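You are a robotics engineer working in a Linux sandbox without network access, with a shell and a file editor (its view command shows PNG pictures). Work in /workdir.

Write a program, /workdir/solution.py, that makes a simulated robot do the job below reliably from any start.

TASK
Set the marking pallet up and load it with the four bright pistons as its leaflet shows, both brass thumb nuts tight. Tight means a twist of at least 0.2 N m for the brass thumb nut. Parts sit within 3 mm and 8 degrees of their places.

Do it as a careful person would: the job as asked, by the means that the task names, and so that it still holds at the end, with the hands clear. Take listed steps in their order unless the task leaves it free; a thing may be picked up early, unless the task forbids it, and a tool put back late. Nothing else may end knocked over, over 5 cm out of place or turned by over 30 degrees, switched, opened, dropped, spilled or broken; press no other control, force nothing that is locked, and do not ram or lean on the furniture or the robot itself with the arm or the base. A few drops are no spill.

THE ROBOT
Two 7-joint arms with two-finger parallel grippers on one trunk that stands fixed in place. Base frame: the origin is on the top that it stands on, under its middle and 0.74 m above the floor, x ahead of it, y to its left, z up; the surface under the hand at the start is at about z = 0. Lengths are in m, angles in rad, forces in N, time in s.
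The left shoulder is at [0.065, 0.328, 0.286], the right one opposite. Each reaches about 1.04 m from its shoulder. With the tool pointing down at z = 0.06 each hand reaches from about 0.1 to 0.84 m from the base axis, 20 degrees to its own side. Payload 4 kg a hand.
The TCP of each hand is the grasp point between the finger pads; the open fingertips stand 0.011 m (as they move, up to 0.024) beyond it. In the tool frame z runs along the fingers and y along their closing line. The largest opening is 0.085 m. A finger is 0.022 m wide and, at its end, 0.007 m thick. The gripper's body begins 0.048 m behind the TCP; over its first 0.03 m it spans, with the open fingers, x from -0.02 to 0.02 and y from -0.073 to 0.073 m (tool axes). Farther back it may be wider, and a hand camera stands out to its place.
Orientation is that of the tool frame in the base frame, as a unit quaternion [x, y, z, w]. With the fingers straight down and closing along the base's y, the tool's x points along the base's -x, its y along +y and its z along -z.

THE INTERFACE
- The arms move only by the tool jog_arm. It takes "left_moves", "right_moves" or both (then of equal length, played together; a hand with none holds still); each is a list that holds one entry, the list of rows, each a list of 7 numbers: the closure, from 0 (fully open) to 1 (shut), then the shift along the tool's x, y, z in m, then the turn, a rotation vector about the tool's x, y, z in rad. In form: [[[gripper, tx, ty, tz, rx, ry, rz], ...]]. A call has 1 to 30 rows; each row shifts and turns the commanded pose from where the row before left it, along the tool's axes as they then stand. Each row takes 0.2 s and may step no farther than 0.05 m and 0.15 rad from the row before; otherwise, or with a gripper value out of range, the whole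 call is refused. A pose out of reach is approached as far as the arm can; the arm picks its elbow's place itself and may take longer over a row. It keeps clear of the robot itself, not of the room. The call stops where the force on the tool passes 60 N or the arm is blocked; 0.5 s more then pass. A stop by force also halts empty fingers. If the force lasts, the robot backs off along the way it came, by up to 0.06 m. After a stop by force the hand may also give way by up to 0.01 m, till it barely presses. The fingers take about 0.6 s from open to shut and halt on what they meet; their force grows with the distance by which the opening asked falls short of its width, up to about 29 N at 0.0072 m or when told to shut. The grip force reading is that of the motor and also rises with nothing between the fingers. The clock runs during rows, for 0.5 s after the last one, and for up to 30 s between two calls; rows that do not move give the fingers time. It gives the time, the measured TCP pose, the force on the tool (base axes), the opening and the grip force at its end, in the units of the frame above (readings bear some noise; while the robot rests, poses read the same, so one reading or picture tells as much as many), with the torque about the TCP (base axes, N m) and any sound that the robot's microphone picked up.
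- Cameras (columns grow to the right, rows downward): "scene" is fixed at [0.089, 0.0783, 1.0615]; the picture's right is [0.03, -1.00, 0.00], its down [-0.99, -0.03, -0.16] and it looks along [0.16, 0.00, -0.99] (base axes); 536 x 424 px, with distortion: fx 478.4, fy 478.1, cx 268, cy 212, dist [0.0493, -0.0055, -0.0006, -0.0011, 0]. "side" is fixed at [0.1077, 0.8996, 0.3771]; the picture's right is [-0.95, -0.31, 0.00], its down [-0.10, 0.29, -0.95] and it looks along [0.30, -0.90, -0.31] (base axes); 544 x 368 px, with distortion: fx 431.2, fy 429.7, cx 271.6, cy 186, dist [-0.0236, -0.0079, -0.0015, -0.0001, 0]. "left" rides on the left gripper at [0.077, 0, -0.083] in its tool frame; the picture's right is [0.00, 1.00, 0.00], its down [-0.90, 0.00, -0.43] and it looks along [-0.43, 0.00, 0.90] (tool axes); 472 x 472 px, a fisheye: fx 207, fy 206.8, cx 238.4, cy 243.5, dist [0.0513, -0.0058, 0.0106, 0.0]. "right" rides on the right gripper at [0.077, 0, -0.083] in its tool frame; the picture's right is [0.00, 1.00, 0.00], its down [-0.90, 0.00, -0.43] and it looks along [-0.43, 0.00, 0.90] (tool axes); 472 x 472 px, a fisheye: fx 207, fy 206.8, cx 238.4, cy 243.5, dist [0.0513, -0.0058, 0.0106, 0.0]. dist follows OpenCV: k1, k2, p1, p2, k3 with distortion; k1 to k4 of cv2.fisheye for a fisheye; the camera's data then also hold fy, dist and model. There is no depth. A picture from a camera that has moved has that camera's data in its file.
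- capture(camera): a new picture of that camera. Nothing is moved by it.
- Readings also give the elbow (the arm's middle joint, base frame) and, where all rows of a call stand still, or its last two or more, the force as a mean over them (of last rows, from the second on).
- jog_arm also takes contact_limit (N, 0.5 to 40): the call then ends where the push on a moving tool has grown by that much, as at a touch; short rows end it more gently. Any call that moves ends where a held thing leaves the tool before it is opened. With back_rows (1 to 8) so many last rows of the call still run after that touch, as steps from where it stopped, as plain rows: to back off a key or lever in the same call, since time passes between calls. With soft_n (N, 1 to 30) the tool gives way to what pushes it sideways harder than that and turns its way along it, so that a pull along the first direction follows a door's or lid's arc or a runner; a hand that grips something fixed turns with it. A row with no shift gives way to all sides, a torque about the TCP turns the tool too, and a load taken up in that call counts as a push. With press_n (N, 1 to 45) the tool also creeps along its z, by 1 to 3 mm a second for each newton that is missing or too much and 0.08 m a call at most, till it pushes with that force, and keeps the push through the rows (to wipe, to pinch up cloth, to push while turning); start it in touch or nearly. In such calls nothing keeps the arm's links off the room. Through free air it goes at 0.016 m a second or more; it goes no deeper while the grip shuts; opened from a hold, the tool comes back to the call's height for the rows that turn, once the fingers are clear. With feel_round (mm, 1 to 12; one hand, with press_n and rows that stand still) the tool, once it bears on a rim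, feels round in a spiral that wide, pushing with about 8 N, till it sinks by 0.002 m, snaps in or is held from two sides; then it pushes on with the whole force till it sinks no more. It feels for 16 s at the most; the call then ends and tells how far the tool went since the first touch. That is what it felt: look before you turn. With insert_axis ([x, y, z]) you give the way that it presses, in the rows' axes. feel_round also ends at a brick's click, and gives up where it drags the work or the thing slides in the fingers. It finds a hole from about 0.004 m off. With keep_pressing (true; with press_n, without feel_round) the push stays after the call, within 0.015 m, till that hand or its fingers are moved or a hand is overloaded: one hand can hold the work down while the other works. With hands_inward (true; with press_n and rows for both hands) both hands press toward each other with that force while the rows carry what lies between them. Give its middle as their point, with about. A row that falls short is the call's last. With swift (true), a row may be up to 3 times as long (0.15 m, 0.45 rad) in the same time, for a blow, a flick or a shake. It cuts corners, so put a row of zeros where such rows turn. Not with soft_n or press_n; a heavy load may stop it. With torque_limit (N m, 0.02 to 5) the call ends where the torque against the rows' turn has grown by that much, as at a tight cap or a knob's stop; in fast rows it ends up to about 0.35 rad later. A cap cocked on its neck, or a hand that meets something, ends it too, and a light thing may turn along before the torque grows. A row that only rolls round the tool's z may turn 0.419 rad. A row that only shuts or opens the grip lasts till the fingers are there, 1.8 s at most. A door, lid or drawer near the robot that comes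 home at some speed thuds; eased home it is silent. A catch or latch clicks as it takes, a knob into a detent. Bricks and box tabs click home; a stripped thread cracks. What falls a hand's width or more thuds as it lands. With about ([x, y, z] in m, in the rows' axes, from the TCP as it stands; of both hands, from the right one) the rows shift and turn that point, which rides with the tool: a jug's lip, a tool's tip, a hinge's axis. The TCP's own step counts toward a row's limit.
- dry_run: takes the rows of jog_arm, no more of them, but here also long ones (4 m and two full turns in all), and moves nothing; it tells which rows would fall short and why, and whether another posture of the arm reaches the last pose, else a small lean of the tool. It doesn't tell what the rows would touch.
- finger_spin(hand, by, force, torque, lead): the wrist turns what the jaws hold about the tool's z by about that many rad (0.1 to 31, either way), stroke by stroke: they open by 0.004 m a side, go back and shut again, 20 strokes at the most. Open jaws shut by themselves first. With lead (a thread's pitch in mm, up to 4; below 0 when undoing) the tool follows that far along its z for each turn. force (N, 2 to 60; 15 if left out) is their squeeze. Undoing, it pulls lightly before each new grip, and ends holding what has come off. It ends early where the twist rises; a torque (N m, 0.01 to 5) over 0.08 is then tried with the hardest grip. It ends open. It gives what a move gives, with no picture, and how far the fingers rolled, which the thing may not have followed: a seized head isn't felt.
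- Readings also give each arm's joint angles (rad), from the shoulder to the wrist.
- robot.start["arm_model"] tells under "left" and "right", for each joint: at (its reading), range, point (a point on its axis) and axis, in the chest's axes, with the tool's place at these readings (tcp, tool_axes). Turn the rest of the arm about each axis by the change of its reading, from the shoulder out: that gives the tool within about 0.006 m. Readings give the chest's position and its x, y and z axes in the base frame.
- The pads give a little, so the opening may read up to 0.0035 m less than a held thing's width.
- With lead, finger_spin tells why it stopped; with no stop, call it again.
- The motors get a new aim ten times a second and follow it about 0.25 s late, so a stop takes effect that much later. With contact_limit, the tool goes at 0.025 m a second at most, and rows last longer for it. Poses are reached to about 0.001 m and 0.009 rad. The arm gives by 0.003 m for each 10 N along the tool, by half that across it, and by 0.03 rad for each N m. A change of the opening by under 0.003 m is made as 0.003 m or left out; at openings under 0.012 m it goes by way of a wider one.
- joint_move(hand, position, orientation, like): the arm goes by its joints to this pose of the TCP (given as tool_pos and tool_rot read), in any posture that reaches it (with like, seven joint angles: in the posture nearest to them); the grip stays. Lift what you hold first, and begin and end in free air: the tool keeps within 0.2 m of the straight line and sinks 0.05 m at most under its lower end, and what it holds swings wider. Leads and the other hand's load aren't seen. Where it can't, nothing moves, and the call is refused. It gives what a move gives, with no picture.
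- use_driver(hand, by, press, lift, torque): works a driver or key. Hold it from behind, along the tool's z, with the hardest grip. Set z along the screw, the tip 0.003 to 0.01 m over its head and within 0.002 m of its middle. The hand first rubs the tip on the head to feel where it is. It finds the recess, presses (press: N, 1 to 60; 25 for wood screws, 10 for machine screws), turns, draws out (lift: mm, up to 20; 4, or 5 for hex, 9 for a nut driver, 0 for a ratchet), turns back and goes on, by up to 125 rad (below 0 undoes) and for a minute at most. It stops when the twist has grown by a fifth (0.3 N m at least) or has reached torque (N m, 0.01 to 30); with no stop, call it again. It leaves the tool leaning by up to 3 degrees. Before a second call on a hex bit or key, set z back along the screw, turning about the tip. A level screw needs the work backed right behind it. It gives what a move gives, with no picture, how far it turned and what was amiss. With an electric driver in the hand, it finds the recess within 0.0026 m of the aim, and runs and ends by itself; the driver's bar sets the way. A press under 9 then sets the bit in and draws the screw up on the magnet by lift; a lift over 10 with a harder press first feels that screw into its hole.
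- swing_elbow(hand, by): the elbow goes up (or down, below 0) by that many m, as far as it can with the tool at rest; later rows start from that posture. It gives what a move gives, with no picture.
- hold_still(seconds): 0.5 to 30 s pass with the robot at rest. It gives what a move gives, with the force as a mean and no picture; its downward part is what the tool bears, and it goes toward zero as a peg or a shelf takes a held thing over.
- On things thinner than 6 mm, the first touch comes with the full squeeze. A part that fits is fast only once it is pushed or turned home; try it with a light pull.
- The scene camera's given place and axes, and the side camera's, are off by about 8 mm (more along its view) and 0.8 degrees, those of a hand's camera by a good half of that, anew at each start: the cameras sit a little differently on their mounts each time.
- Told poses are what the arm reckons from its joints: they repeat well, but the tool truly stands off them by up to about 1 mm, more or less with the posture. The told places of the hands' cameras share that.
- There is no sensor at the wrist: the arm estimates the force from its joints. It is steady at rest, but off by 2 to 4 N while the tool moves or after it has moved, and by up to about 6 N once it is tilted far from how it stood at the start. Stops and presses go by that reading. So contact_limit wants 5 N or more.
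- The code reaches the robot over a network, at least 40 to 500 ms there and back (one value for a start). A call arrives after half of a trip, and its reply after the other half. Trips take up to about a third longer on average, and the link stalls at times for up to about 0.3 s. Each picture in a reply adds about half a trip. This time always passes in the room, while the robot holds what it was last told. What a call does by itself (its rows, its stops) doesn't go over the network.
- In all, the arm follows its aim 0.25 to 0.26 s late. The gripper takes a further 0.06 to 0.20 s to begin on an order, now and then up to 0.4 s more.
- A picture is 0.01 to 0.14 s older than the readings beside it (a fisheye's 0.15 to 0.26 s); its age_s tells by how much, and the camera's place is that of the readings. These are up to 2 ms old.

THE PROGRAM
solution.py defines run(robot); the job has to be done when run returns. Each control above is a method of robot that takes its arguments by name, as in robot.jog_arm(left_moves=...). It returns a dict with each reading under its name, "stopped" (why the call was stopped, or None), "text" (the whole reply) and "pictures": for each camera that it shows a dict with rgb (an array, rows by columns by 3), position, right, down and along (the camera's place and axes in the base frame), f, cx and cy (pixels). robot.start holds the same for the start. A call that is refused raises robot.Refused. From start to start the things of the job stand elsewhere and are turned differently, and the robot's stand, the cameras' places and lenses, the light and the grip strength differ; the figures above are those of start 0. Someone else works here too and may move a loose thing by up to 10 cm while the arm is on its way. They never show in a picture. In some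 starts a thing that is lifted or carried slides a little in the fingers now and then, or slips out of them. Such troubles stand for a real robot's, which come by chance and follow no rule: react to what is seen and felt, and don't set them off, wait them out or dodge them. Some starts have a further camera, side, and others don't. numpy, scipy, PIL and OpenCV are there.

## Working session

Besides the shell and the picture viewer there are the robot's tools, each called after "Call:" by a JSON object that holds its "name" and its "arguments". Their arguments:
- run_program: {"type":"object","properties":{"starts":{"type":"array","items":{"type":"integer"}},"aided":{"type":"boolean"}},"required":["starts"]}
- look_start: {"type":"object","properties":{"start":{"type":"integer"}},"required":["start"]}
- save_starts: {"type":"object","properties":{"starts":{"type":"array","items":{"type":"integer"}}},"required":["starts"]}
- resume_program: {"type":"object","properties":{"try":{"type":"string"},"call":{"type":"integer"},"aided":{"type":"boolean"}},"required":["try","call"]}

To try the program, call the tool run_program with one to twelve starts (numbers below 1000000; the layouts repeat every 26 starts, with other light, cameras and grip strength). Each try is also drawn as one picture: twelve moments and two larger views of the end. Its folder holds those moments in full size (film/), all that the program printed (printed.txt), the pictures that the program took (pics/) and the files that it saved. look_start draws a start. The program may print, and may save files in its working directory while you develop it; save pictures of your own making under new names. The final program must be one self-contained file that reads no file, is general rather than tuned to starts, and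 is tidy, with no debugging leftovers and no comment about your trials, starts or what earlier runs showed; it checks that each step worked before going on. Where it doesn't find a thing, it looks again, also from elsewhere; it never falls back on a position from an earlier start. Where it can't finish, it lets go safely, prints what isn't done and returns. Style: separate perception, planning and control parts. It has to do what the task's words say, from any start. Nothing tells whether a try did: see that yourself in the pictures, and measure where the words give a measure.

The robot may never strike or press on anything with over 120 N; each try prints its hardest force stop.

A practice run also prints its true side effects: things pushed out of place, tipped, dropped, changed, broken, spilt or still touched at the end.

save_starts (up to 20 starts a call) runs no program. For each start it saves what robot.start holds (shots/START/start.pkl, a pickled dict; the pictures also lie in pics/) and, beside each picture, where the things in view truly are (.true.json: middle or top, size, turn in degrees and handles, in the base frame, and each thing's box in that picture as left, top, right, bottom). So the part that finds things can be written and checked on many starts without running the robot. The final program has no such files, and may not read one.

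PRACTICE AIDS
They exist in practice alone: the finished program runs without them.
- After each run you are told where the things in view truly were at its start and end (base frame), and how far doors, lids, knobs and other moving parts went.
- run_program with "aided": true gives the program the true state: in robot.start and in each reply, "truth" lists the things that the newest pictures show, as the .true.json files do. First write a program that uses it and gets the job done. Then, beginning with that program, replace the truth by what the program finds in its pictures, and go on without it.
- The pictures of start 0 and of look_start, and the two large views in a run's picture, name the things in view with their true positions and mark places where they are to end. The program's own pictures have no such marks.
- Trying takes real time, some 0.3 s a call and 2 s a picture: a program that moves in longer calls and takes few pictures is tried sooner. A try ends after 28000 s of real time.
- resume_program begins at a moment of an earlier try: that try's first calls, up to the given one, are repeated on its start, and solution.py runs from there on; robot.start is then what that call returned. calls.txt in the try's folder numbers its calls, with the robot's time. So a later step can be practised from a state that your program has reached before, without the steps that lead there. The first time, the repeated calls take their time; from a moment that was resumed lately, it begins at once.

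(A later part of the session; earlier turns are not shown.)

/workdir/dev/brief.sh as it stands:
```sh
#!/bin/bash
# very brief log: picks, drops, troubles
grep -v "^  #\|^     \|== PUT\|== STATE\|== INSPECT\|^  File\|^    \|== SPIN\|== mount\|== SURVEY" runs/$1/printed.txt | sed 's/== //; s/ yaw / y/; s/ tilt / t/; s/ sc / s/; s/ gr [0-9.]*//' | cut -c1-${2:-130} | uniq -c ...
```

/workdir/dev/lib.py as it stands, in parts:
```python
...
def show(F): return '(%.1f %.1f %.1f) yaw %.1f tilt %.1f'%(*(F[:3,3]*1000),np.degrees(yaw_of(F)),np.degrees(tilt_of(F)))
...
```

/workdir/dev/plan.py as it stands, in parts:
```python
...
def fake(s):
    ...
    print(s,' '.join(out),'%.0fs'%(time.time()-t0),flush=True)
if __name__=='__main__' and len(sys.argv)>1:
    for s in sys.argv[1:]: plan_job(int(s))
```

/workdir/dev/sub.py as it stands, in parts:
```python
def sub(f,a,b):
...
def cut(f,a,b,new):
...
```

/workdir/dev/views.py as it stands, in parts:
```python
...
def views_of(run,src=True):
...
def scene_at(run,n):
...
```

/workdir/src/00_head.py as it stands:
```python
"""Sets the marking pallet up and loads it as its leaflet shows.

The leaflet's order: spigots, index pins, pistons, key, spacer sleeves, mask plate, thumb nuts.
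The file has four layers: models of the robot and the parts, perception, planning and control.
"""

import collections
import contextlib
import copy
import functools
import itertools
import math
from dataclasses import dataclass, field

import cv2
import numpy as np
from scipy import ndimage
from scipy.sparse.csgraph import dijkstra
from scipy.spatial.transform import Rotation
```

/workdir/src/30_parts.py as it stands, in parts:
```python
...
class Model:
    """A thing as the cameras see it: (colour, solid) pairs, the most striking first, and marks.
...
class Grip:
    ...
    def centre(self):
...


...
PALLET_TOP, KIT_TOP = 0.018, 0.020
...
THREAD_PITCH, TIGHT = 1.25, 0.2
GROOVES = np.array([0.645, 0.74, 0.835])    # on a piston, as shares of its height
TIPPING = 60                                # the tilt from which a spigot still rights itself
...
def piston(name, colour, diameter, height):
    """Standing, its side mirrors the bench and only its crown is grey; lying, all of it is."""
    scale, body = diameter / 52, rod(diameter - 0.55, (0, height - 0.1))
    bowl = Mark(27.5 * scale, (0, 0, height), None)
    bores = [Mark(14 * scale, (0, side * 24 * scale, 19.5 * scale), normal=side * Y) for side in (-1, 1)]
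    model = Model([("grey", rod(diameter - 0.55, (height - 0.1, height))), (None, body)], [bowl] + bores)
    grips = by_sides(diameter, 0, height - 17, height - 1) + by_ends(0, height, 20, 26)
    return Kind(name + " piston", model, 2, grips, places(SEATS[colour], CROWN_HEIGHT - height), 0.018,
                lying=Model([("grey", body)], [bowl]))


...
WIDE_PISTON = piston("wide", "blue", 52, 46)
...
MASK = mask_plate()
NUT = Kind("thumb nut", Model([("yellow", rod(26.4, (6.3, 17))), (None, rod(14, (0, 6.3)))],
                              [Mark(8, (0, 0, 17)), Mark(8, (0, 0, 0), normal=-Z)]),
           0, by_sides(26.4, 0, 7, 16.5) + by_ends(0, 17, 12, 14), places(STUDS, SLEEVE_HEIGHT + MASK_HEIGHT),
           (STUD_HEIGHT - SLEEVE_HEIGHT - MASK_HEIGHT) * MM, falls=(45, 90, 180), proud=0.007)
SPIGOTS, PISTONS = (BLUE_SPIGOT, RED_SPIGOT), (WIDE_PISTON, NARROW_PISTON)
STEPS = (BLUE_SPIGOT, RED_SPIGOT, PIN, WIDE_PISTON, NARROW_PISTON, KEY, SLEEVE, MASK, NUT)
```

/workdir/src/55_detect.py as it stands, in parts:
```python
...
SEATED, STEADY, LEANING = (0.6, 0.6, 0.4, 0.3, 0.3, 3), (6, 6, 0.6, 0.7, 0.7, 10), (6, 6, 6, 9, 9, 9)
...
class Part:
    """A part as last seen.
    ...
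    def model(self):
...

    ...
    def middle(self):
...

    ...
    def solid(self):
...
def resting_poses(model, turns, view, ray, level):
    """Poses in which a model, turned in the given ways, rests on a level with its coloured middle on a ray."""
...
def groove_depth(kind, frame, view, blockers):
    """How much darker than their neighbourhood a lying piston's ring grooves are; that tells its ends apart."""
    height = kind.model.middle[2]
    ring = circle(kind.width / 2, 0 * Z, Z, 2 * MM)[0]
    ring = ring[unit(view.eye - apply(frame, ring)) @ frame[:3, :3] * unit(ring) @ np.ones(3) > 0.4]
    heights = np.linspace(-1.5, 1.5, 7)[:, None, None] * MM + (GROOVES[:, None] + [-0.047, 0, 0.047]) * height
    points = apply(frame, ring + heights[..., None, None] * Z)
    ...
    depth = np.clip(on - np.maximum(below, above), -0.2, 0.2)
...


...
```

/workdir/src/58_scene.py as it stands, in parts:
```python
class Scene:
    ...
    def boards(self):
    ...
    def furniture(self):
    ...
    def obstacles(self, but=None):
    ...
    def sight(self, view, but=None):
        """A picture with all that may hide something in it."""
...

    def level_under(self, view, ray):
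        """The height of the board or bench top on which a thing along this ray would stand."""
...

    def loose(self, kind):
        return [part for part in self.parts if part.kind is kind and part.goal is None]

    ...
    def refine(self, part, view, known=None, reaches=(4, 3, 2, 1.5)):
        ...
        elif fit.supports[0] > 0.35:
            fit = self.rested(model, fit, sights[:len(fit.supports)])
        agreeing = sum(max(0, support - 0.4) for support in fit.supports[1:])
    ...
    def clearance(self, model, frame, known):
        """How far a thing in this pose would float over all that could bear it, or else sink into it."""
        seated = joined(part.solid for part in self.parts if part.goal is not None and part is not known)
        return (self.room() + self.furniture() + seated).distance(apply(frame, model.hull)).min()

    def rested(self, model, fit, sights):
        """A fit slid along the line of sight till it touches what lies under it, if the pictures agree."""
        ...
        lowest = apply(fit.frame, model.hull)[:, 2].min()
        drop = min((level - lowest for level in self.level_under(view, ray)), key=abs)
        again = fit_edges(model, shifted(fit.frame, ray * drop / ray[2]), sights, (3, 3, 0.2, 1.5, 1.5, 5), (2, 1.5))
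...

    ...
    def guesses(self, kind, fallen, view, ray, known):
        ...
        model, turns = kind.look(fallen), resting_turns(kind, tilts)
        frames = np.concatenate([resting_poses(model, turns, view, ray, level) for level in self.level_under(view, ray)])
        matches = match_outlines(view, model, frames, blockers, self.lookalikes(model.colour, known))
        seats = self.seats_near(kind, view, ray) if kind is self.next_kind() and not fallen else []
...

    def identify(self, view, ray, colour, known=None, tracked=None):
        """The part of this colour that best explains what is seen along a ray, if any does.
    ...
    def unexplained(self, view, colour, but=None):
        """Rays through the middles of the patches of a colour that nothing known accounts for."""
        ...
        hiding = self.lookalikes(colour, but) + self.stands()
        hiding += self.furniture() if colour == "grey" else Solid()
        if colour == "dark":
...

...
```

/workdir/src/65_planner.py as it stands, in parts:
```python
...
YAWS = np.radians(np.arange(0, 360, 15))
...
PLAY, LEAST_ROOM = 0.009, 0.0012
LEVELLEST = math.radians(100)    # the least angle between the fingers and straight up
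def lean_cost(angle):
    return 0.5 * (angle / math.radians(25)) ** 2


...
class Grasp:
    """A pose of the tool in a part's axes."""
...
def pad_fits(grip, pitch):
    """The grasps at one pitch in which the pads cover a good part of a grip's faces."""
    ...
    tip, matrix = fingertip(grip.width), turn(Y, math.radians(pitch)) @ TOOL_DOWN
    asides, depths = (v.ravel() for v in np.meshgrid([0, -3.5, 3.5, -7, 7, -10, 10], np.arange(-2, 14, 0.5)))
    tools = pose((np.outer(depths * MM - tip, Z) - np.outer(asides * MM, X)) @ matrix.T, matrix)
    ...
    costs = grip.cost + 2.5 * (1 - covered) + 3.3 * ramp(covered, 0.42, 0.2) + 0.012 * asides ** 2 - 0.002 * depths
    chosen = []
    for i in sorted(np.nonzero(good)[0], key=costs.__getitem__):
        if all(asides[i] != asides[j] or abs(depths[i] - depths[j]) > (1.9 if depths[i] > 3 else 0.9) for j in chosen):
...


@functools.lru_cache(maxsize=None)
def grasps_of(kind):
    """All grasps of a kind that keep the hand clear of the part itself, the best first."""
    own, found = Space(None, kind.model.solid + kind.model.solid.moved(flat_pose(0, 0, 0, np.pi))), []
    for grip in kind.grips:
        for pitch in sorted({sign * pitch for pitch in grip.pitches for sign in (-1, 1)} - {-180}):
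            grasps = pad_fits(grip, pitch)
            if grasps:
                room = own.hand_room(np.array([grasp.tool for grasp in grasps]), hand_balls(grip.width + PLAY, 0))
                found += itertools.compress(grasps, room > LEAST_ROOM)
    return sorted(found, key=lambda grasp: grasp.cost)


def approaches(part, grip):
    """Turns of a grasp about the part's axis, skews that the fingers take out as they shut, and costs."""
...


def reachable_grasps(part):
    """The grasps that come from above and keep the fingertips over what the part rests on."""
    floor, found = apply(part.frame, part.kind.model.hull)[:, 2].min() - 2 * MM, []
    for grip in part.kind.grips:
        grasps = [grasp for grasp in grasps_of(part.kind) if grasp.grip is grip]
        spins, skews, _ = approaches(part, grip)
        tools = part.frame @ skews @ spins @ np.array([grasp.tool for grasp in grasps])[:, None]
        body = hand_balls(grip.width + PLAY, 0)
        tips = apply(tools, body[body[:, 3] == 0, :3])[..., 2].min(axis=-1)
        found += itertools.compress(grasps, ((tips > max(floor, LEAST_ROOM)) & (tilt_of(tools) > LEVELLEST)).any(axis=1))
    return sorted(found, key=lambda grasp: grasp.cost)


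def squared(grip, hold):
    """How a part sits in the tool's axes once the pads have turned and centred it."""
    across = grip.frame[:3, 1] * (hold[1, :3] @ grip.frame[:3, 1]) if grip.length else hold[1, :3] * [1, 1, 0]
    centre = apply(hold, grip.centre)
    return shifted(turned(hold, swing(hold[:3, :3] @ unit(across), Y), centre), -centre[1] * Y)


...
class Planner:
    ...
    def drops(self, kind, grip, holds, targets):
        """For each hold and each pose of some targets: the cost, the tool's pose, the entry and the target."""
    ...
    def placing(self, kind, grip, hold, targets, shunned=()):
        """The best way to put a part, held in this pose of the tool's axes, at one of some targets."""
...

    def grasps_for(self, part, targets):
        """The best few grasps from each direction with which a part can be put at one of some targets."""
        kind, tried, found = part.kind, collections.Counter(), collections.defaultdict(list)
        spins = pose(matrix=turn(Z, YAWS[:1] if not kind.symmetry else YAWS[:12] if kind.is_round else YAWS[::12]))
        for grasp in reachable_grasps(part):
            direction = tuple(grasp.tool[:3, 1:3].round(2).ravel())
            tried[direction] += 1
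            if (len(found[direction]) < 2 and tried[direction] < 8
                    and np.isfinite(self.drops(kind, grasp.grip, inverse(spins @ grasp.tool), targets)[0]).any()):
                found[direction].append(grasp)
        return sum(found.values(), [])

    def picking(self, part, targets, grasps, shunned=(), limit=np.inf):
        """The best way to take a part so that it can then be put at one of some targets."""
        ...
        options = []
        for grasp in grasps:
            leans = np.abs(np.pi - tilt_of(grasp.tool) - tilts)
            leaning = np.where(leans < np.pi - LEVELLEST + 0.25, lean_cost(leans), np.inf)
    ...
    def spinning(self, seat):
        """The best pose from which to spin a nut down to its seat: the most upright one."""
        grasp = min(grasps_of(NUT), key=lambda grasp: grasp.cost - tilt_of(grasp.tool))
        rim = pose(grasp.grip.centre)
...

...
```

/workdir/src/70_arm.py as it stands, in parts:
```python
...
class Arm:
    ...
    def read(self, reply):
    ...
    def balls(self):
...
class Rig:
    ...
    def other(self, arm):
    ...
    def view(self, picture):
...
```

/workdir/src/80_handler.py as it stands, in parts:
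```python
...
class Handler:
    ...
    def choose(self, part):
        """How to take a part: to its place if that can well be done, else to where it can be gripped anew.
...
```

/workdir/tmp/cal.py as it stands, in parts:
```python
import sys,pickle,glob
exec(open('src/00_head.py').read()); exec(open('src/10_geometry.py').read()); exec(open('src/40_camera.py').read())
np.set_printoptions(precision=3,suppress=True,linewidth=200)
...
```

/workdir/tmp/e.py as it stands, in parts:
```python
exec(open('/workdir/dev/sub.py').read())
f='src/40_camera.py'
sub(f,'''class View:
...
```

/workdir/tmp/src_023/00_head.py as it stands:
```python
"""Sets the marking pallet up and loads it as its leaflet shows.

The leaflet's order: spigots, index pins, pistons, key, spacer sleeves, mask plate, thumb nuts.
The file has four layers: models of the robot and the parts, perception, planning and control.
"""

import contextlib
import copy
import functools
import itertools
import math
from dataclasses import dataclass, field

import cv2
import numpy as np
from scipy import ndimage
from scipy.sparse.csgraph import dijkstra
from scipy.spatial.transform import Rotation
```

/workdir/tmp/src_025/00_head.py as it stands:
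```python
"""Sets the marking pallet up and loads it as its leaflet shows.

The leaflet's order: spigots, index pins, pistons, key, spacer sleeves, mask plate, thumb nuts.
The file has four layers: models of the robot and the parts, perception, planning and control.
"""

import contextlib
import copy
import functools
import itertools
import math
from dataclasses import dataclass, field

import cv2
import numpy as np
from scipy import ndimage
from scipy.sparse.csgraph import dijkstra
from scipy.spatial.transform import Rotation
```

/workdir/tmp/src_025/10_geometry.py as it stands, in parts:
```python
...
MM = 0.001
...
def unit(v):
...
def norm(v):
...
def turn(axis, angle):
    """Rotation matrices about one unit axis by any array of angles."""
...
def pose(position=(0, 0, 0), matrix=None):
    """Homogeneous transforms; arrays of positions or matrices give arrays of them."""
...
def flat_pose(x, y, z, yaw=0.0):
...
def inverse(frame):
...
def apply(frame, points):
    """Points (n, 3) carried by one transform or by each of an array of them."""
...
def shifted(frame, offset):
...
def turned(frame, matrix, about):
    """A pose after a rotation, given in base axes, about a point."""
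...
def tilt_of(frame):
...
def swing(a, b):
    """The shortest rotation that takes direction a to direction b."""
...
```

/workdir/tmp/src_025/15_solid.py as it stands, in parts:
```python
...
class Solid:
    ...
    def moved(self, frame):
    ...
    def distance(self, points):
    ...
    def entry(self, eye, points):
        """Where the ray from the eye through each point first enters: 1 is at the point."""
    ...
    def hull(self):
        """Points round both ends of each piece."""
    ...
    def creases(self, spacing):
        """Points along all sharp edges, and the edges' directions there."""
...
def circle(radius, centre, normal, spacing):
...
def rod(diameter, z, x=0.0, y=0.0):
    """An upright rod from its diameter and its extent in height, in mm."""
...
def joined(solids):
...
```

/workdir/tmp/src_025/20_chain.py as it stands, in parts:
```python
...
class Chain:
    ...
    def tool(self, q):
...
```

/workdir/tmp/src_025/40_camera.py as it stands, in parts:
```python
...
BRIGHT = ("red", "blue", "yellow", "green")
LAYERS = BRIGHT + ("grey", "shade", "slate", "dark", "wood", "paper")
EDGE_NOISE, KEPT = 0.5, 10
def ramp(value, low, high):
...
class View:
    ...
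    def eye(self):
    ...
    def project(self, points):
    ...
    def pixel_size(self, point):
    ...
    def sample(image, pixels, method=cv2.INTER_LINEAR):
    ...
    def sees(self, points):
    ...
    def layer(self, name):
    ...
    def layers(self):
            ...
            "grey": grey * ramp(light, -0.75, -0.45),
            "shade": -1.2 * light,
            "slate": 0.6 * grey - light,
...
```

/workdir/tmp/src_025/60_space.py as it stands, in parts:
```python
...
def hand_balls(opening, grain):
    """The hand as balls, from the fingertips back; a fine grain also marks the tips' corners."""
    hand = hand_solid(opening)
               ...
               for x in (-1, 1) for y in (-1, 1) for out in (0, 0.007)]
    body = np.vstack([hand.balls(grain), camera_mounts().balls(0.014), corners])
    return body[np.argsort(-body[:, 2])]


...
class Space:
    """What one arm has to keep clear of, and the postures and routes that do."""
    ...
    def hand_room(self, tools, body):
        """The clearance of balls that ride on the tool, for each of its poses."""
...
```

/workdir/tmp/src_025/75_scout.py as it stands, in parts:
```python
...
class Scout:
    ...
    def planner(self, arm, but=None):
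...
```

```bash
cd /workdir && cat > tmp/ed.py <<'E'
exec(open('/workdir/dev/sub.py').read())
f='src/65_planner.py'
cut(f,'    chosen = []\n    for i in sorted(np.nonzero(good)','@functools.lru_cache','''    return [Grasp(cost, grip, grip.frame @ tool) for cost, tool in zip(costs[good], tools[good])]


''')
sub(f,'np.arange(-2, 14, 0.5)))','np.r_[-2:5:0.5, 5:14]))')
cut(f,'@functools.lru_cache(maxsize=None)\ndef grasps_of','def approaches','''@functools.lru_cache(maxsize=None)
def grasps_of(kind):
    """For each grip and pitch, the grasps that keep the hand clear of the part itself, the best first."""
    own, found = Space(None, kind.model.solid + kind.model.solid.moved(flat_pose(0, 0, 0, np.pi))), []
    for grip in kind.grips:
        for pitch in sorted({sign * pitch for pitch in grip.pitches for sign in (-1, 1)} - {-180}):
            grasps = sorted(pad_fits(grip, pitch), key=lambda grasp: grasp.cost)
            if grasps:
                room = own.hand_room(np.array([grasp.tool for grasp in grasps]), hand_balls(grip.width + PLAY, 0))
                found.append(list(itertools.compress(grasps, room > LEAST_ROOM)))
    return [grasps for grasps in found if grasps]


''')
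cut(f,'def reachable_grasps','def squared','''def reachable_grasps(part):
    """For each grip and pitch, some unlike grasps that come from above and stay over what the part rests on."""
    floor, found = max(apply(part.frame, part.kind.model.hull)[:, 2].min() - 2 * MM, LEAST_ROOM), []
    for grasps in grasps_of(part.kind):
        spins, skews, _ = approaches(part, grasps[0].grip)
        tools = part.frame @ skews @ spins @ np.array([grasp.tool for grasp in grasps])[:, None]
        body = hand_balls(grasps[0].grip.width + PLAY, 0)
        tips = apply(tools, body[body[:, 3] == 0, :3])[..., 2].min(axis=-1)
        chosen = []
        for grasp in itertools.compress(grasps, ((tips > floor) & (tilt_of(tools) > LEVELLEST)).any(axis=1)):
            if len(chosen) < 10 and all(norm((grasp.tool - other.tool)[:3, 3]) > 2.4 * MM for other in chosen):
                chosen.append(grasp)
        found.append(chosen)
    return found


''')
cut(f,'    def grasps_for(','    def picking','''    def grasps_for(self, part, targets):
        """The best two grasps of each grip and pitch with which a part can be put at one of some targets."""
        kind = part.kind
        spins = pose(matrix=turn(Z, YAWS[:1] if not kind.symmetry else YAWS[:12] if kind.is_round else YAWS[::12]))

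        def serves(grasp):
            return np.isfinite(self.drops(kind, grasp.grip, inverse(spins @ grasp.tool), targets)[0]).any()

        return [list(itertools.islice(filter(serves, grasps[:5]), 2)) for grasps in reachable_grasps(part)]

''')
sub(f,'''        for grasp in grasps:
            leans''','''        for grasp in itertools.chain(*grasps):
            leans''')
sub(f,'min(grasps_of(NUT), key=','min(itertools.chain(*grasps_of(NUT)), key=')
sub('src/00_head.py','import collections\n','')
E
python3 tmp/ed.py; cat > dev/cover.py <<'E'
"""python3 dev/cover.py kindindex tilt n seed [wall]: plans the recovery of fallen parts in random places"""
import sys; ARGS=sys.argv[1:]; sys.argv=sys.argv[:1]
exec(open('/workdir/dev/plan.py').read())
def setup(s,k):
    sc,scout,h=fake(s)
    for kk in STEPS[:STEPS.index(k)]:
        for g in kk.goals:
            L=sc.loose(kk)
            if L: sc.parts.remove(L[0])
            sc.parts.append(Part(kk,sc.pallet@g,STEADY,1,goal=g))
    scout.arm=min(scout.rig.arms,key=lambda a:-a.chain.shoulder[1]*sc.middle()[1])
    return sc,scout,h
def throw(sc,scout,p,tilt,rng,wall):
    k=p.kind; home=p.middle*[1,1,0]; obs=sc.obstacles(p)[1:]+scout.rig.stand
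    while 1:
        R=turn(Z,rng.uniform(0,6.3))@turn(X,np.radians(tilt))@turn(Z,rng.uniform(0,6.3) if k.is_round or k in SPIGOTS else 0)
        c=home+unit(sc.pallet[:3,3]*[1,1,0]-home)*rng.uniform(0,.08)+rng.normal(0,.05,3)*[1,1,0]
        if c[0]<0 or c[1]>sc.bench_end-.02: continue
        for lev in (0,PALLET_TOP,KIT_TOP):
            F=pose(c+(lev-(k.model.hull@R[2]).min())*Z,R); pts=lambda F:apply(F,np.vstack([k.model.hull,k.model.creases[0][::4]]))
            if obs.distance(pts(F)+.0005*Z).min()>0 and (lev==0 or obs.distance(apply(F,k.model.solid.centre[0])*[1,1,0]+(lev-.002)*Z)<0): break
        else: continue
        if wall:
            way=unit(np.cross(R[:,2],Z))*rng.choice([-1,1]) if tilt%180 else turn(Z,rng.uniform(0,6.3))@X
            for i in range(80):
                if obs.distance(pts(shifted(F,way*.002))+.0005*Z).min()<=0: break
                F=shifted(F,way*.002)
            else: continue
            if lev and obs.distance(F[:3,3]*[1,1,0]+(lev-.002)*Z)>0: continue
        p.frame=F; return lev
def recover(sc,scout,h,p):
    k=p.kind; out=[]
    for _ in range(5):
        t=time.time()
        try: arm,st,T=h.choose(p)
        except Trouble as e: return out+['FAIL(%.0fs)'%(time.time()-t)]
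        scout.arm=arm; d=scout.planner(arm,p).placing(k,st.grip,st.hold,T); arm.posture=d.entry; p.frame=d.tool@d.hold
        tl=round(np.degrees(tilt_of(p.frame)))
        out.append('%s%.1f/g%d/p%.0f/l%.0f>%s/l%.0f(%.0fs)'%(arm.side[0],st.cost,k.grips.index(st.grip),180-np.degrees(tilt_of(st.hold)),180-np.degrees(tilt_of(st.tool)),'GOAL' if d.target.goal is not None else tl,180-np.degrees(tilt_of(d.tool)),time.time()-t))
        if d.target.goal is not None: return out
        if tl==TIPPING:
            R=swing(p.frame[:3,2],unit(unit(p.frame[:3,2]*[1,1,0])*.23+Z))@p.frame[:3,:3]; p.frame=pose(p.frame[:3,3]*[1,1,0]-(k.model.hull@R[2]).min()*Z,R)
    return out+['LOOP']
if __name__=='__main__' and ARGS:
    k=STEPS[int(ARGS[0])]; tilt=float(ARGS[1]); wall=len(ARGS)>4
    for i in range(int(ARGS[2])):
        rng=np.random.default_rng(int(ARGS[3])*100+i); s=int(rng.integers(26)); sc,scout,h=setup(s,k); p=sc.loose(k)[rng.integers(len(sc.loose(k)))]
        lev=throw(sc,scout,p,tilt,rng,wall); txt='%d L%d %s t%.0f (%.0f %.0f) lev%.0f'%(int(ARGS[3])*100+i,s,k.name,tilt,*p.frame[:2,3]*1e3,lev*1e3)
        print(txt,*recover(sc,scout,h,p),flush=True)
E
export OMP_NUM_THREADS=1 OPENBLAS_NUM_THREADS=1; (python3 dev/plan.py 0 9 19; timeout 400 python3 dev/cover.py 5 90 6 1) > tmp/a.txt 2>&1 & (timeout 250 python3 dev/cover.py 0 180 4 1; timeout 250 python3 dev/cover.py 8 180 4 1) > tmp/b.txt 2>&1; wait; cat tmp/a.txt tmp/b.txt
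```

```text
0 blu:r1.2/p8 blu:r0.4/p0 red:r0.8/p0 red:r2.8/p15 ind:r0.6/p0 ind:r1.6/p15 ind:r2.9/p22 ind:r0.6/p0 wid:r0.6/p8 wid:r0.4/p8 nar:r1.8/p30 nar:r0.4/p8 key:r0.6/p0 spa:r1.1/p22 spa:r0.9/p15 mas:r0.4/p0 thu:r2.0/p22 thu:r1.6/p15 22s
9 blu:l0.6/p0 blu:l2.6/p0 red:l0.8/p0 red:l0.8/p0 ind:l1.1/p8 ind:l2.0/p22 ind:l0.7/p0 ind:l1.1/p8 wid:l2.7/p30 wid:l3.7/p30 nar:l0.3/p8 nar:l1.3/p15 key:l0.4/p0 spa:l0.5/p8 spa:l0.5/p8 mas:l0.6/p0 thu:l1.0/p0 thu:l1.0/p0 24s
19 blu:l1.1/p0 blu:l1.0/p8 red:l1.1/p8 red:l1.1/p0 ind:l6.9/p40 ind:l0.7/p0 ind:l2.8/p30 ind:l1.8/p15 wid:l2.6/p30 wid:l0.7/p8 nar:l1.2/p15 nar:l2.1/p30 key:l1.8/p15 spa:l0.4/p0 spa:l0.4/p0 mas:l0.4/p0 thu:l0.7/p0 thu:l0.7/p0 21s
100 L19 key t90 (465 410) lev0 l24.7/g3/p90/l0>90/l0(18s) l13.6/g1/p15/l75>GOAL/l15(6s)
101 L8 key t90 (518 542) lev20 l15.3/g1/p72/l18>0/l72(8s) l2.5/g0/p22/l22>GOAL/l22(2s)
102 L11 key t90 (341 508) lev20 r15.2/g1/p60/l30>GOAL/l60(4s)
103 L14 key t90 (395 782) lev20 l23.9/g3/p90/l0>90/l0(14s) l12.9/g1/p72/l18>0/l72(4s) l0.9/g0/p0/l0>GOAL/l0(0s)
104 L18 key t90 (373 279) lev20 l13.2/g1/p72/l18>0/l72(4s) l0.4/g0/p0/l0>GOAL/l0(0s)
105 L7 key t90 (406 222) lev20 l9.7/g1/p40/l50>GOAL/l40(3s)
100 L19 blue spigot t180 (277 613) lev20 l19.5/g5/p122/l58>60/l65(16s) l1.3/g0/p0/l13>GOAL/l0(1s)
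101 L8 blue spigot t180 (317 535) lev20 l20.4/g4/p135/l45>60/l75(14s) l1.2/g0/p0/l13>GOAL/l0(1s)
102 L11 blue spigot t180 (91 527) lev0 l19.4/g4/p110/l70>60/l50(19s) l1.7/g0/p0/l6>GOAL/l0(1s)
103 L14 blue spigot t180 (18 722) lev0 l20.2/g5/p135/l45>60/l78(13s) l5.7/g1/p30/l17>GOAL/l30(5s)
100 L19 thumb nut t180 (433 575) lev20 l14.5/g0/p122/l58>90/l32(45s) l5.0/g0/p60/l30>GOAL/l60(1s)
101 L8 thumb nut t180 (451 590) lev20 l14.5/g0/p122/l58>90/l32(46s) l4.9/g0/p60/l30>GOAL/l60(2s)
102 L11 thumb nut t180 (449 592) lev20 l13.6/g0/p155/l25>90/l65(42s) l5.0/g0/p60/l30>GOAL/l60(2s)
103 L14 thumb nut t180 (396 774) lev20 l13.9/g0/p122/l58>90/l32(46s) l4.9/g0/p60/l30>GOAL/l60(3s)
```

```bash
cd /workdir && cat > tmp/ed.py <<'E'
exec(open('/workdir/dev/sub.py').read())
f='src/60_space.py'
sub(f,'''    """The hand as balls, from the fingertips back; a fine grain also marks the tips' corners."""''','''    """The hand as balls, from the fingertips back, with the sharp corners that meet things first."""''')
sub(f,'''    body = np.vstack([hand.balls(grain)''','''    corners += [np.array(corner) * MM for corner in ((-37, 0, -86, 3), (37, 0, -86, 3), (93, 0, -75, 3))]
    body = np.vstack([hand.balls(grain)''')
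sub('src/65_planner.py','''    return 0.5 * (angle / math.radians(25)) ** 2
''','''    return 0.5 * (angle / math.radians(25)) ** 2 + 5 * ramp(np.degrees(angle), 61, 80)
''')
E
python3 tmp/ed.py; cat > tmp/z.py <<'E'
exec(open('/workdir/dev/views.py').read())
V=views_of('025_start0'); exec("def crop"+open('/workdir/dev/lib.py').read().split("def crop")[1])
c=np.array([.455,-.238,.03]); k=WIDE_PISTON
sc=scene_at('025_start0',446); sc.upset|=set(STEPS); sc.parts=[p for p in sc.parts if not(p.kind in PISTONS and p.fallen)]
near=sorted([n for n in V if 335<=n<=700 and V[n].sees(c)],key=lambda n:V[n].pixel_size(c))
for n in near[:10]+near[10::4]:
    v=V[n]; sc.views=[]; sc.epoch=0; t=time.time(); out=[]
    for ray in sc.unexplained(v,'grey'):
        p=sc.identify(v,ray,'grey')
        if p: out.append('%s %s %.2f%s g%.3f/%.3f'%(p.kind.name[0],show(p.frame),p.score,'' if norm(p.middle-c)<.03 else ' FALSE',groove_depth(p.kind,p.frame,*sc.sight(v)),groove_depth(p.kind,turned(p.frame,turn(Z,np.pi),p.middle),*sc.sight(v))))
        if p and n==near[0]:
            ring=circle(k.width/2,0*Z,Z,.002)[0]; ring=ring[unit(v.eye-apply(p.frame,ring))@p.frame[:3,:3]*unit(ring)@np.ones(3)>.5]
            zs=np.arange(26,46,.5); print([(z,round(float(np.median(v.sample(v.layer('shade'),v.project(apply(p.frame,ring+z*MM*Z))))),2)) for z in zs.tolist()])
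    print(n,'%.2f'%(v.pixel_size(c)*1e3),out,'%.1fs'%(time.time()-t))
E
python3 tmp/z.py
```

```text
[(26.0, 0.19), (26.5, 0.17), (27.0, 0.09), (27.5, -0.03), (28.0, -0.12), (28.5, 0.01), (29.0, 0.29), (29.5, 0.55), (30.0, 0.5), (30.5, 0.33), (31.0, 0.14), (31.5, 0.06), (32.0, 0.02), (32.5, 0.02), (33.0, 0.07), (33.5, 0.18), (34.0, 0.36), (34.5, 0.41), (35.0, 0.32), (35.5, 0.16), (36.0, 0.05), (36.5, 0.02), (37.0, 0.02), (37.5, 0.04), (38.0, 0.2), (38.5, 0.39), (39.0, 0.56), (39.5, 0.58), (40.0, 0.31), (40.5, 0.08), (41.0, 0.02), (41.5, -0.01), (42.0, -0.01), (42.5, -0.02), (43.0, -0.02), (43.5, -0.02), (44.0, -0.02), (44.5, -0.03), (45.0, -0.03), (45.5, -0.0)]
580 0.85 ['w (475.8 -231.7 25.7) yaw -75.7 tilt 90.0 0.79 g0.187/-0.030'] 0.9s
338 0.85 [] 0.3s
678 0.85 ['w (475.8 -231.8 25.7) yaw -75.8 tilt 90.0 0.85 g0.183/-0.045'] 1.3s
565 0.86 ['w (476.2 -231.7 25.7) yaw -75.8 tilt 90.0 0.84 g0.174/-0.042'] 1.3s
655 0.86 [] 0.4s
441 0.88 ['w (476.1 -231.7 25.7) yaw -76.0 tilt 90.0 0.79 g0.180/-0.047'] 0.9s
454 0.94 ['w (475.8 -231.9 25.7) yaw -75.9 tilt 90.0 0.81 g0.179/-0.029'] 1.8s
681 0.94 ['w (475.7 -231.7 25.7) yaw -76.0 tilt 90.0 0.82 g0.166/-0.034', 'n (393.4 -527.2 0.0) yaw 0.4 tilt 0.0 0.50 FALSE g-0.121/-0.122'] 1.2s
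684 0.96 ['w (476.2 -231.7 25.7) yaw -76.0 tilt 90.0 0.85 g0.172/-0.034'] 0.8s
448 0.96 ['w (475.8 -231.6 25.7) yaw -75.8 tilt 90.0 0.82 g0.188/-0.041'] 0.7s
571 0.97 ['w (476.2 -231.6 25.7) yaw -75.8 tilt 90.0 0.87 g0.166/-0.040'] 1.6s
438 1.15 [] 0.9s
460 1.47 [] 0.4s
577 1.57 ['w (477.1 -230.4 25.7) yaw -75.5 tilt 90.0 0.64 g-0.010/-0.034', 'w (477.2 -230.4 25.7) yaw -75.5 tilt 90.0 0.67 g-0.009/-0.034'] 2.3s
694 1.62 [] 1.9s
466 1.74 [] 0.1s
347 1.84 ['w (478.9 -230.2 25.7) yaw -75.5 tilt 90.0 0.71 g-0.009/-0.050'] 1.2s
502 1.97 ['w (315.8 -560.9 -0.0) yaw 0.6 tilt 0.0 0.72 FALSE g-0.043/-0.044'] 1.2s
541 2.13 [] 0.1s
344 2.29 [] 0.1s
379 2.38 ['n (-93.7 -409.8 21.7) yaw 71.9 tilt 90.0 0.51 FALSE g-0.006/-0.008', 'n (264.0 -375.7 0.0) yaw 2.6 tilt 0.0 0.53 FALSE g-0.030/-0.029'] 0.6s
354 2.44 [] 0.2s
669 2.49 [] 0.1s
521 2.67 [] 0.2s
527 2.89 [] 0.7s
416 3.04 [] 0.8s
489 3.16 [] 0.2s
```

```bash
cd /workdir && sed -i 's/GROOVES = np.array(\[0.645, 0.74, 0.835\])    #/GROOVES = np.array([0.646, 0.75, 0.854])    #/' src/30_parts.py && sed -i 's/\[-0.047, 0, 0.047\]/[-0.052, 0, 0.052]/' src/55_detect.py && cat > tmp/z.py <<'E'
exec(open('/workdir/dev/views.py').read())
for run in '022_start13 022_start19 022_start4 022_start6 023_start18 023_start2 023_start25 023_start5 023_start9 025_start0 025_start1 025_start3 025_start7'.split():
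    V=views_of(run); sc=scene_at(run,min(int(f[-7:-4]) for f in glob.glob('runs/%s/state_???.pkl'%run))); C=[];M=[];P=[]
    for n in sorted(V)[:24]:
        v=V[n]; L=-v.layer('shade')/1.2
        for p in sc.parts:
            if p.kind in PISTONS: pts=apply(p.frame,circle(.38*p.kind.width,p.kind.model.middle,Z,.004)[0]); out=C
            elif p.kind is MASK: pts=apply(p.frame,np.array([(x,y,3) for x in(-95,-70,0,70,95) for y in(-65,65)]+[(70,0,3),(-70,0,3),(0,30,3),(0,-30,3)])*MM); out=M
            else: continue
            ok=v.sees(pts)&(sc.sight(v,p)[1].entry(v.eye,pts)>1)&(v.pixel_size(pts)<.002)
            if ok.mean()>.6: out.append(np.median(v.sample(L,v.project(pts[ok]))))
    f=lambda a:np.percentile(a,[0,10,50,90,100]).round(2) if a else None
    print(run,'crown',f(C),'mask',f(M))
E
python3 tmp/z.py
```

```text
Traceback (most recent call last):
  File "/workdir/tmp/z.py", line 3, in <module>
    V=views_of(run); sc=scene_at(run,min(int(f[-7:-4]) for f in glob.glob('runs/%s/state_???.pkl'%run))); C=[];M=[];P=[]
                                     ~~~^^^^^^^^^^^^^^^^^^^^^^^^^^^^^^^^^^^^^^^^^^^^^^^^^^^^^^^^^^^^^^^
ValueError: min() iterable argument is empty
```

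```bash
cd /workdir && sed -i "s#glob.glob('runs/#glob.glob('/workdir/runs/#" tmp/z.py && python3 tmp/z.py
```

```text
Traceback (most recent call last):
  File "/workdir/tmp/z.py", line 3, in <module>
    V=views_of(run); sc=scene_at(run,min(int(f[-7:-4]) for f in glob.glob('/workdir/runs/%s/state_???.pkl'%run))); C=[];M=[];P=[]
                                     ~~~^^^^^^^^^^^^^^^^^^^^^^^^^^^^^^^^^^^^^^^^^^^^^^^^^^^^^^^^^^^^^^^^^^^^^^^^
ValueError: min() iterable argument is empty
```

```bash
cd /workdir && ls runs/022_start13 | head -8; ls runs/022_start13/state* | head -3; cat dev/replay.py | head -40
```

```text
calls.txt
film
film.png
log_00.pkl
log_01.pkl
log_02.pkl
log_03.pkl
pics
runs/022_start13/state_023.pkl
runs/022_start13/state_026.pkl
runs/022_start13/state_035.pkl
"""exec this, then: job=replay('runs/009_start17', upto=N, src=False). Uses the run's own solution.py unless src=True."""
import sys,pickle,glob,os,time,io,contextlib
sys.path.insert(0,'/workdir')
import numpy as np, cv2
class End(BaseException): pass
PICS={}
def load_log(d):
    out=[]
    for g in sorted(glob.glob(d+'/log_*.pkl')):
        f=open(g,'rb')
        while True:
            try: out.append(pickle.load(f))
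            except Exception: break
    for g in glob.glob(d+'/pics/*.png'): PICS[int(cv2.imread(g).sum())]=g
    return out
def decode(r):
    r=dict(r); r['pictures']={c:{**p,'rgb':cv2.imread(PICS[p['rgb']])[...,::-1].copy()} for c,p in r.get('pictures',{}).items()}; return r
class Fake:
    replay=1
    class Refused(Exception): pass
    def __init__(s,d,upto): s.log=load_log(d); s.start=decode(s.log[0][2]); s.i=0; s.upto=upto
    def __getattr__(s,name):
        def call(**kw):
            s.i+=1
            if s.i>=len(s.log) or DEV['n']>s.upto: raise End
            n,k,r=s.log[s.i]
            if n!=name: print('DIVERGED at',DEV['n'],n,name); raise End
            if isinstance(r,str): raise s.Refused(r)
            return decode(r)
        return call
def load_code(d,src=False):
    text=open(d+'/solution.py').read()
    if src:
        import build; text=build.source()+'\nRESUME=None\n'+open('/workdir/dev/hooks.py').read()
    exec(compile(text,'sol','exec'),globals())
    lib=open('/workdir/dev/lib.py').read()
    exec(lib[lib.index('def crop('):],globals())
def play(d,upto=10**6,quiet=True):
    with contextlib.redirect_stdout(io.StringIO() if quiet else sys.stdout):
        try: run(Fake(d,upto))
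```

```bash
cd /workdir && sed -i "s/for run in/for RUN in/; s/views_of(run)/views_of(RUN)/; s/scene_at(run,/scene_at(RUN,/; s/%run)/%RUN)/; s/print(run,/print(RUN,/" tmp/z.py && python3 tmp/z.py
```

```text
022_start13 crown [0.01 0.05 0.39 0.48 0.54] mask [-0.91 -0.89 -0.83 -0.78 -0.77]
022_start19 crown [-0.15 -0.13  0.4   0.49  0.57] mask [-0.78 -0.76 -0.7  -0.65 -0.65]
022_start4 crown [-0.13  0.04  0.38  0.46  0.48] mask [-0.84 -0.8  -0.65 -0.54 -0.52]
022_start6 crown [-0.17 -0.07  0.42  0.5   0.63] mask [-0.96 -0.94 -0.86 -0.78 -0.76]
023_start18 crown [-0.05  0.08  0.23  0.54  0.63] mask [-0.79 -0.78 -0.74 -0.71 -0.7 ]
023_start2 crown [-0.02  0.1   0.36  0.54  0.6 ] mask [-0.84 -0.82 -0.76 -0.64 -0.61]
023_start25 crown [-0.05  0.03  0.37  0.49  0.52] mask [-0.77 -0.76 -0.68 -0.5  -0.37]
023_start5 crown [-0.01  0.1   0.32  0.43  0.5 ] mask [-0.74 -0.73 -0.67 -0.61 -0.59]
023_start9 crown [0.08 0.1  0.24 0.49 0.49] mask None
025_start0 crown [0.04 0.08 0.41 0.53 0.6 ] mask [-0.85 -0.85 -0.85 -0.85 -0.85]
025_start1 crown [0.01 0.08 0.43 0.51 0.55] mask [-0.84 -0.82 -0.71 -0.64 -0.64]
025_start3 crown [-0.1  -0.04  0.41  0.54  0.63] mask [-0.99 -0.78 -0.66 -0.59 -0.52]
025_start7 crown [-0.09  0.1   0.47  0.58  0.61] mask [-0.78 -0.78 -0.76 -0.75 -0.75]
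```

```bash
cd /workdir && cat > tmp/ed.py <<'E'
exec(open('/workdir/dev/sub.py').read())
sub('src/40_camera.py','("grey", "shade"','("grey", "silver", "shade"')
sub('src/40_camera.py','''            "shade": -1.2''','''            "silver": grey * ramp(light, -0.52, -0.28),
            "shade": -1.2''')
sub('src/30_parts.py','Model([("grey", rod(diameter','Model([("silver", rod(diameter')
sub('src/30_parts.py','Model([("grey", body)]','Model([("silver", body)]')
sub('src/30_parts.py','only its crown is grey','only its crown is silver')
sub('src/58_scene.py','if colour == "grey" else','if colour == "silver" else')
E
python3 tmp/ed.py; cat > tmp/z.py <<'E'
exec(open('/workdir/dev/views.py').read())
def test(RUN,st,lo,hi,c,show_all=False):
  V=views_of(RUN); exec("def crop"+open('/workdir/dev/lib.py').read().split("def crop")[1],globals())
  sc=scene_at(RUN,st); sc.upset|=set(STEPS); sc.parts=[p for p in sc.parts if not(p.kind in PISTONS and (p.fallen or norm(p.middle-c)<.04))]
  near=sorted([n for n in V if lo<=n<=hi and V[n].sees(c)],key=lambda n:V[n].pixel_size(c))
  for n in near[:10]+near[10:34:3]:
    v=V[n]; sc.views=[]; sc.epoch=0; t=time.time(); out=[]
    for ray in sc.unexplained(v,'silver'):
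        p=sc.identify(v,ray,'silver')
        if p: out.append('%s %s %.2f%s'%(p.kind.name[0],show(p.frame),p.score,'' if norm(p.middle-c)<.04 else ' FALSE'))
    print(n,'%.2f'%(v.pixel_size(c)*1e3),out,'%.1fs'%(time.time()-t))
test('025_start0',446,335,700,np.array([.455,-.238,.03]))
E
python3 tmp/z.py; dev/brief.sh 025_start3 | grep -A12 "DROP.*piston" | head -40
```

```text
580 0.85 ['w (475.8 -231.8 25.7) yaw -75.8 tilt 90.0 0.78'] 0.7s
338 0.85 ['w (475.8 -231.6 25.7) yaw -75.9 tilt 90.0 0.80'] 0.8s
678 0.85 ['w (475.8 -231.8 25.7) yaw -75.8 tilt 90.0 0.79'] 1.2s
565 0.86 ['w (476.2 -231.7 25.7) yaw -75.8 tilt 90.0 0.77'] 1.1s
655 0.86 ['w (475.9 -231.8 25.7) yaw -75.5 tilt 90.0 0.71'] 0.9s
441 0.88 ['w (476.1 -231.6 25.7) yaw -75.9 tilt 90.0 0.72'] 1.8s
454 0.94 ['w (475.9 -232.0 25.7) yaw -75.9 tilt 90.0 0.78'] 1.2s
681 0.94 ['w (475.7 -231.7 25.7) yaw -76.0 tilt 90.0 0.73', 'w (475.7 -231.7 25.7) yaw -76.0 tilt 90.0 0.71'] 1.7s
684 0.96 ['w (476.2 -231.7 25.7) yaw -76.0 tilt 90.0 0.79', 'w (359.5 -553.5 0.0) yaw -3.0 tilt 0.0 0.65 FALSE'] 1.3s
448 0.96 ['w (475.8 -231.6 25.7) yaw -75.9 tilt 90.0 0.82'] 0.7s
571 0.97 ['w (476.2 -231.6 25.7) yaw -75.8 tilt 90.0 0.80'] 2.3s
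463 1.14 ['n (373.9 -570.3 0.0) yaw 2.0 tilt 0.0 0.71 FALSE'] 1.4s
373 1.22 ['w (454.2 -239.2 -0.0) yaw 2.7 tilt 0.0 0.55'] 1.7s
687 1.48 ['w (344.5 -579.4 -0.0) yaw 1.3 tilt 0.0 0.53 FALSE', 'n (470.7 -222.5 0.0) yaw -1.3 tilt 0.0 0.58'] 2.9s
577 1.57 ['w (477.2 -230.4 25.7) yaw -75.6 tilt 90.0 0.56', 'w (477.3 -230.3 25.7) yaw -75.4 tilt 90.0 0.58'] 2.2s
335 1.61 ['w (477.7 -231.9 25.7) yaw -75.6 tilt 90.0 0.78'] 0.7s
376 1.65 ['w (453.8 -231.7 -0.0) yaw -2.2 tilt 0.0 0.58', 'n (260.4 -373.5 0.0) yaw 0.4 tilt 0.0 0.50 FALSE'] 1.4s
605 1.79 [] 0.6s
DROP wide piston (172.2 300.7 112.5) y-96.0 t6.9
the wide piston slipped out of the fingers
PICK wide piston (118.2 621.6 -0.0) y-71.8 t0.0 s0.98 S bore 6.0 left cost 0.4 pitch 0 goal 0.1s
PICK wide piston (200.5 283.8 25.7) y-105.6 t90.0 s0.77 S bore 0.3 left cost 9.8 pitch 120 STAGE 36.8s
the wide piston is not where it was seen
PICK wide piston (199.6 284.9 25.7) y-107.6 t90.0 s0.67 S bore 0.0 left cost 9.9 pitch 120 STAGE 36.8s
the wide piston is not where it was seen
PICK wide piston (199.8 284.2 25.7) y-108.4 t90.0 s0.68 S bore 0.0 left cost 10.9 pitch 120 STAGE 41.5s
the wide piston is not where it was seen
PICK wide piston (199.2 284.9 25.7) y-119.2 t90.0 s0.66 S bore 0.0 left cost 10.7 pitch 120 STAGE 42.0s
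the wide piston is not where it was seen
PICK wide piston (199.6 284.6 25.7) y-109.9 t90.0 s0.67 S bore 0.0 left cost 15.0 pitch 120 STAGE 50.1s
the wide piston is not where it was seen
--
DROP narrow piston (138.4 428.8 101.6) y-1.5 t4.1
the narrow piston slipped out of the fingers
PICK narrow piston (112.5 514.1 -0.0) y-36.3 t0.0 s0.91 S bore 2.7 left cost 1.3 pitch 15 goal 2.9s
PICK narrow piston (244.4 -39.0 23.4) y-179.7 t92.7 s0.67 L bore -0.0 left cost 12.4 pitch 90 STAGE 41.2s
the narrow piston is not where it was seen
PICK narrow piston (243.8 -39.5 21.7) y-178.8 t90.0 s0.71 S bore -0.0 left cost 8.5 pitch 72 goal 45.5s
the narrow piston is not where it was seen
PICK narrow piston (261.9 -85.9 21.7) y-88.6 t90.0 s0.65 S bore -0.0 left cost 6.8 pitch 30 goal 9.7s
CRASH
Traceback (most recent call last):
Refused: it found no way there; nothing moved

The above exception was the direct cause of the following exception:
```

```bash
cd /workdir && cat > tmp/ed.py <<'E'
exec(open('/workdir/dev/sub.py').read())
f='src/58_scene.py'
cut(f,'    def level_under(','    def loose(','''    def levels_under(self, view, ray, but=None):
        """The heights of the tops on which a thing along this ray may stand; the mask plate has holes."""
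        plates = [(model.blob.moved(frame), 0.03) for model, frame in self.boards()]
        plates += [(part.solid[1:], np.inf) for part in self.parts if part.kind is MASK and part is not but]
        levels = [0.0]
        for plate, margin in plates:
            centre, axes, half = plate.centre[0], plate.axes[0], plate.half[0]
            point = view.eye + ray * (centre[2] + half[2] + 0.02 - view.eye[2]) / ray[2]
            inside = np.min((half - np.abs((point - centre) @ axes))[:2])
            if inside > -0.015:
                levels = [centre[2] + half[2]] + levels * int(inside < margin)
        return levels

''')
sub(f,'fit = self.rested(model, fit, sights[:len(fit.supports)])','fit = self.rested(model, fit, sights[:len(fit.supports)], known)')
sub(f,'def rested(self, model, fit, sights):','def rested(self, model, fit, sights, known):')
sub(f,'for level in self.level_under(view, ray)), key=abs)','for level in self.levels_under(view, ray, known)), key=abs)')
sub(f,'''        frames = np.concatenate([resting_poses(model, turns, view, ray, level) for level in self.level_under(view, ray)])
''','''        levels = self.levels_under(view, ray, known)
        frames = np.concatenate([resting_poses(model, turns, view, ray, level) for level in levels])
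''')
sub(f,'''        seated = joined(part.solid for part in self.parts if part.goal is not None and part is not known)
        return (self.room() + self.furniture() + seated).distance''','''        firm = joined(p.solid for p in self.parts if (p.goal is not None or p.kind is MASK) and p is not known)
        return (self.room() + self.furniture() + firm).distance''')
E
python3 tmp/ed.py; grep -n "DROP.*piston\|PICK.*piston" runs/025_start3/printed.txt | cut -c1-60 | while IFS=: read l r; do echo "$(head -$l runs/025_start3/printed.txt | grep -o '#[0-9]*' | tail -1) $r"; done
```

```text
#299 == PICK wide piston (162.1 271.6 0.0) yaw -92.1 tilt 0.0
#310 == DROP wide piston (172.2 300.7 112.5) yaw -96.0 tilt 6
#318 == PICK wide piston (118.2 621.6 -0.0) yaw -71.8 tilt 0.
#339 == PICK wide piston (200.5 283.8 25.7) yaw -105.6 tilt 9
#345 == PICK wide piston (199.6 284.9 25.7) yaw -107.6 tilt 9
#355 == PICK wide piston (199.8 284.2 25.7) yaw -108.4 tilt 9
#363 == PICK wide piston (199.2 284.9 25.7) yaw -119.2 tilt 9
#375 == PICK wide piston (199.6 284.6 25.7) yaw -109.9 tilt 9
#425 == PICK wide piston (199.3 284.9 25.7) yaw -117.7 tilt 9
#449 == PICK wide piston (137.4 770.1 25.8) yaw -92.0 tilt 89
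#516 == PICK narrow piston (126.2 422.9 -0.0) yaw 7.5 tilt 0.
#527 == DROP narrow piston (138.4 428.8 101.6) yaw -1.5 tilt 
#557 == PICK narrow piston (112.5 514.1 -0.0) yaw -36.3 tilt 
#578 == PICK narrow piston (244.4 -39.0 23.4) yaw -179.7 tilt
#586 == PICK narrow piston (243.8 -39.5 21.7) yaw -178.8 tilt
#590 == PICK narrow piston (261.9 -85.9 21.7) yaw -88.6 tilt 
```

```bash
cd /workdir && sed -i '$d' tmp/z.py && sed -i 's/near\[:10\]+near\[10:34:3\]/near[:8]+near[8:26:3]/' tmp/z.py && cat >> tmp/z.py <<'E'
test('025_start3',345,311,450,np.array([.178,.29,.026]))
test('025_start3',586,528,600,np.array([.245,-.06,.022]))
test('025_start0',900,760,1000,np.array([.43,-.245,.022]))
E
python3 tmp/z.py
```

```text
432 0.57 ['n (-31.7 475.0 0.0) yaw 0.3 tilt 0.0 0.52 FALSE'] 2.0s
370 0.59 [] 0.6s
351 0.60 [] 0.7s
425 0.76 ['w (157.2 304.6 25.7) yaw 62.7 tilt 90.0 0.52'] 1.3s
318 0.79 ['w (159.6 305.1 25.7) yaw 62.2 tilt 90.0 0.66'] 1.0s
359 0.81 [] 1.0s
378 0.82 [] 0.5s
342 0.83 [] 0.7s
429 0.84 ['w (-25.0 491.8 -0.0) yaw -0.3 tilt 0.0 0.53 FALSE'] 1.2s
375 0.90 ['w (158.5 306.1 25.7) yaw 62.6 tilt 90.0 0.64', 'n (218.7 -17.0 21.7) yaw 90.0 tilt 90.0 0.52 FALSE', 'n (285.5 -4.8 0.0) yaw 1.5 tilt 0.0 0.54 FALSE'] 2.2s
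355 0.91 ['w (159.4 306.1 25.7) yaw 61.5 tilt 90.0 0.70', 'w (281.4 3.8 -0.0) yaw 0.1 tilt 0.0 0.50 FALSE'] 1.2s
401 1.90 [] 1.4s
557 0.83 ['n (287.4 -49.6 0.0) yaw -0.4 tilt 0.0 0.50 FALSE'] 1.3s
583 0.83 [] 1.3s
586 0.99 [] 1.3s
590 1.09 ['n (282.3 -20.2 0.0) yaw 1.5 tilt 0.0 0.56 FALSE'] 1.8s
564 3.20 [] 0.7s
561 3.32 [] 0.3s
572 3.90 [] 0.2s
577 3.92 [] 0.3s
569 3.96 [] 0.6s
773 0.88 ['n (332.9 -127.5 -0.0) yaw 0.1 tilt 0.0 0.91 FALSE'] 1.3s
834 0.91 ['w (476.2 -232.4 28.7) yaw -75.7 tilt 90.0 0.82', 'n (164.4 -241.4 0.0) yaw -0.1 tilt 0.0 0.90 FALSE'] 1.0s
884 0.93 ['w (476.3 -233.1 28.7) yaw -76.1 tilt 90.0 0.81'] 1.7s
857 1.00 ['n (331.6 -75.4 0.0) yaw 0.8 tilt 0.0 0.57 FALSE', 'w (475.7 -233.6 25.7) yaw -77.2 tilt 90.0 0.66'] 1.6s
860 1.01 ['w (476.4 -232.5 28.7) yaw -76.0 tilt 90.0 0.79', 'n (422.4 -557.7 20.6) yaw -90.6 tilt 77.0 0.55 FALSE'] 1.7s
866 1.01 ['w (476.4 -233.0 25.7) yaw -75.6 tilt 90.0 0.83'] 1.8s
863 1.09 [] 2.3s
770 1.13 ['n (333.1 -127.0 0.0) yaw -0.0 tilt 0.0 0.92 FALSE'] 2.2s
969 1.22 ['n (326.7 -60.1 21.7) yaw 10.3 tilt 90.0 0.74 FALSE', 'w (476.7 -232.7 28.9) yaw -75.6 tilt 90.0 0.72', 'w (476.4 -232.4 28.7) yaw -75.5 tilt 90.0 0.76'] 2.1s
983 1.32 ['n (326.6 -60.4 21.7) yaw 10.3 tilt 90.0 0.72 FALSE', 'w (477.5 -233.5 25.7) yaw -75.2 tilt 90.0 0.73'] 1.3s
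875 1.35 ['n (326.6 -60.5 21.7) yaw 10.9 tilt 90.0 0.76 FALSE', 'w (454.7 -229.4 3.0) yaw 1.6 tilt 0.0 0.52'] 1.4s
977 1.56 ['n (327.0 -60.4 21.7) yaw 10.0 tilt 90.0 0.64 FALSE', 'n (482.5 -249.0 21.5) yaw -86.5 tilt 82.2 0.56'] 1.4s
805 1.58 ['w (382.5 -571.6 -0.0) yaw -0.4 tilt 0.0 0.65 FALSE', 'w (450.7 -242.2 3.0) yaw 0.8 tilt 0.0 0.58', 'n (337.8 -75.4 -0.0) yaw 0.1 tilt 0.0 0.55 FALSE'] 2.7s
887 1.78 ['n (277.2 -533.2 0.0) yaw -0.3 tilt 0.0 0.50 FALSE', 'w (319.4 -558.3 -0.0) yaw -0.3 tilt 0.0 0.64 FALSE'] 1.2s
```

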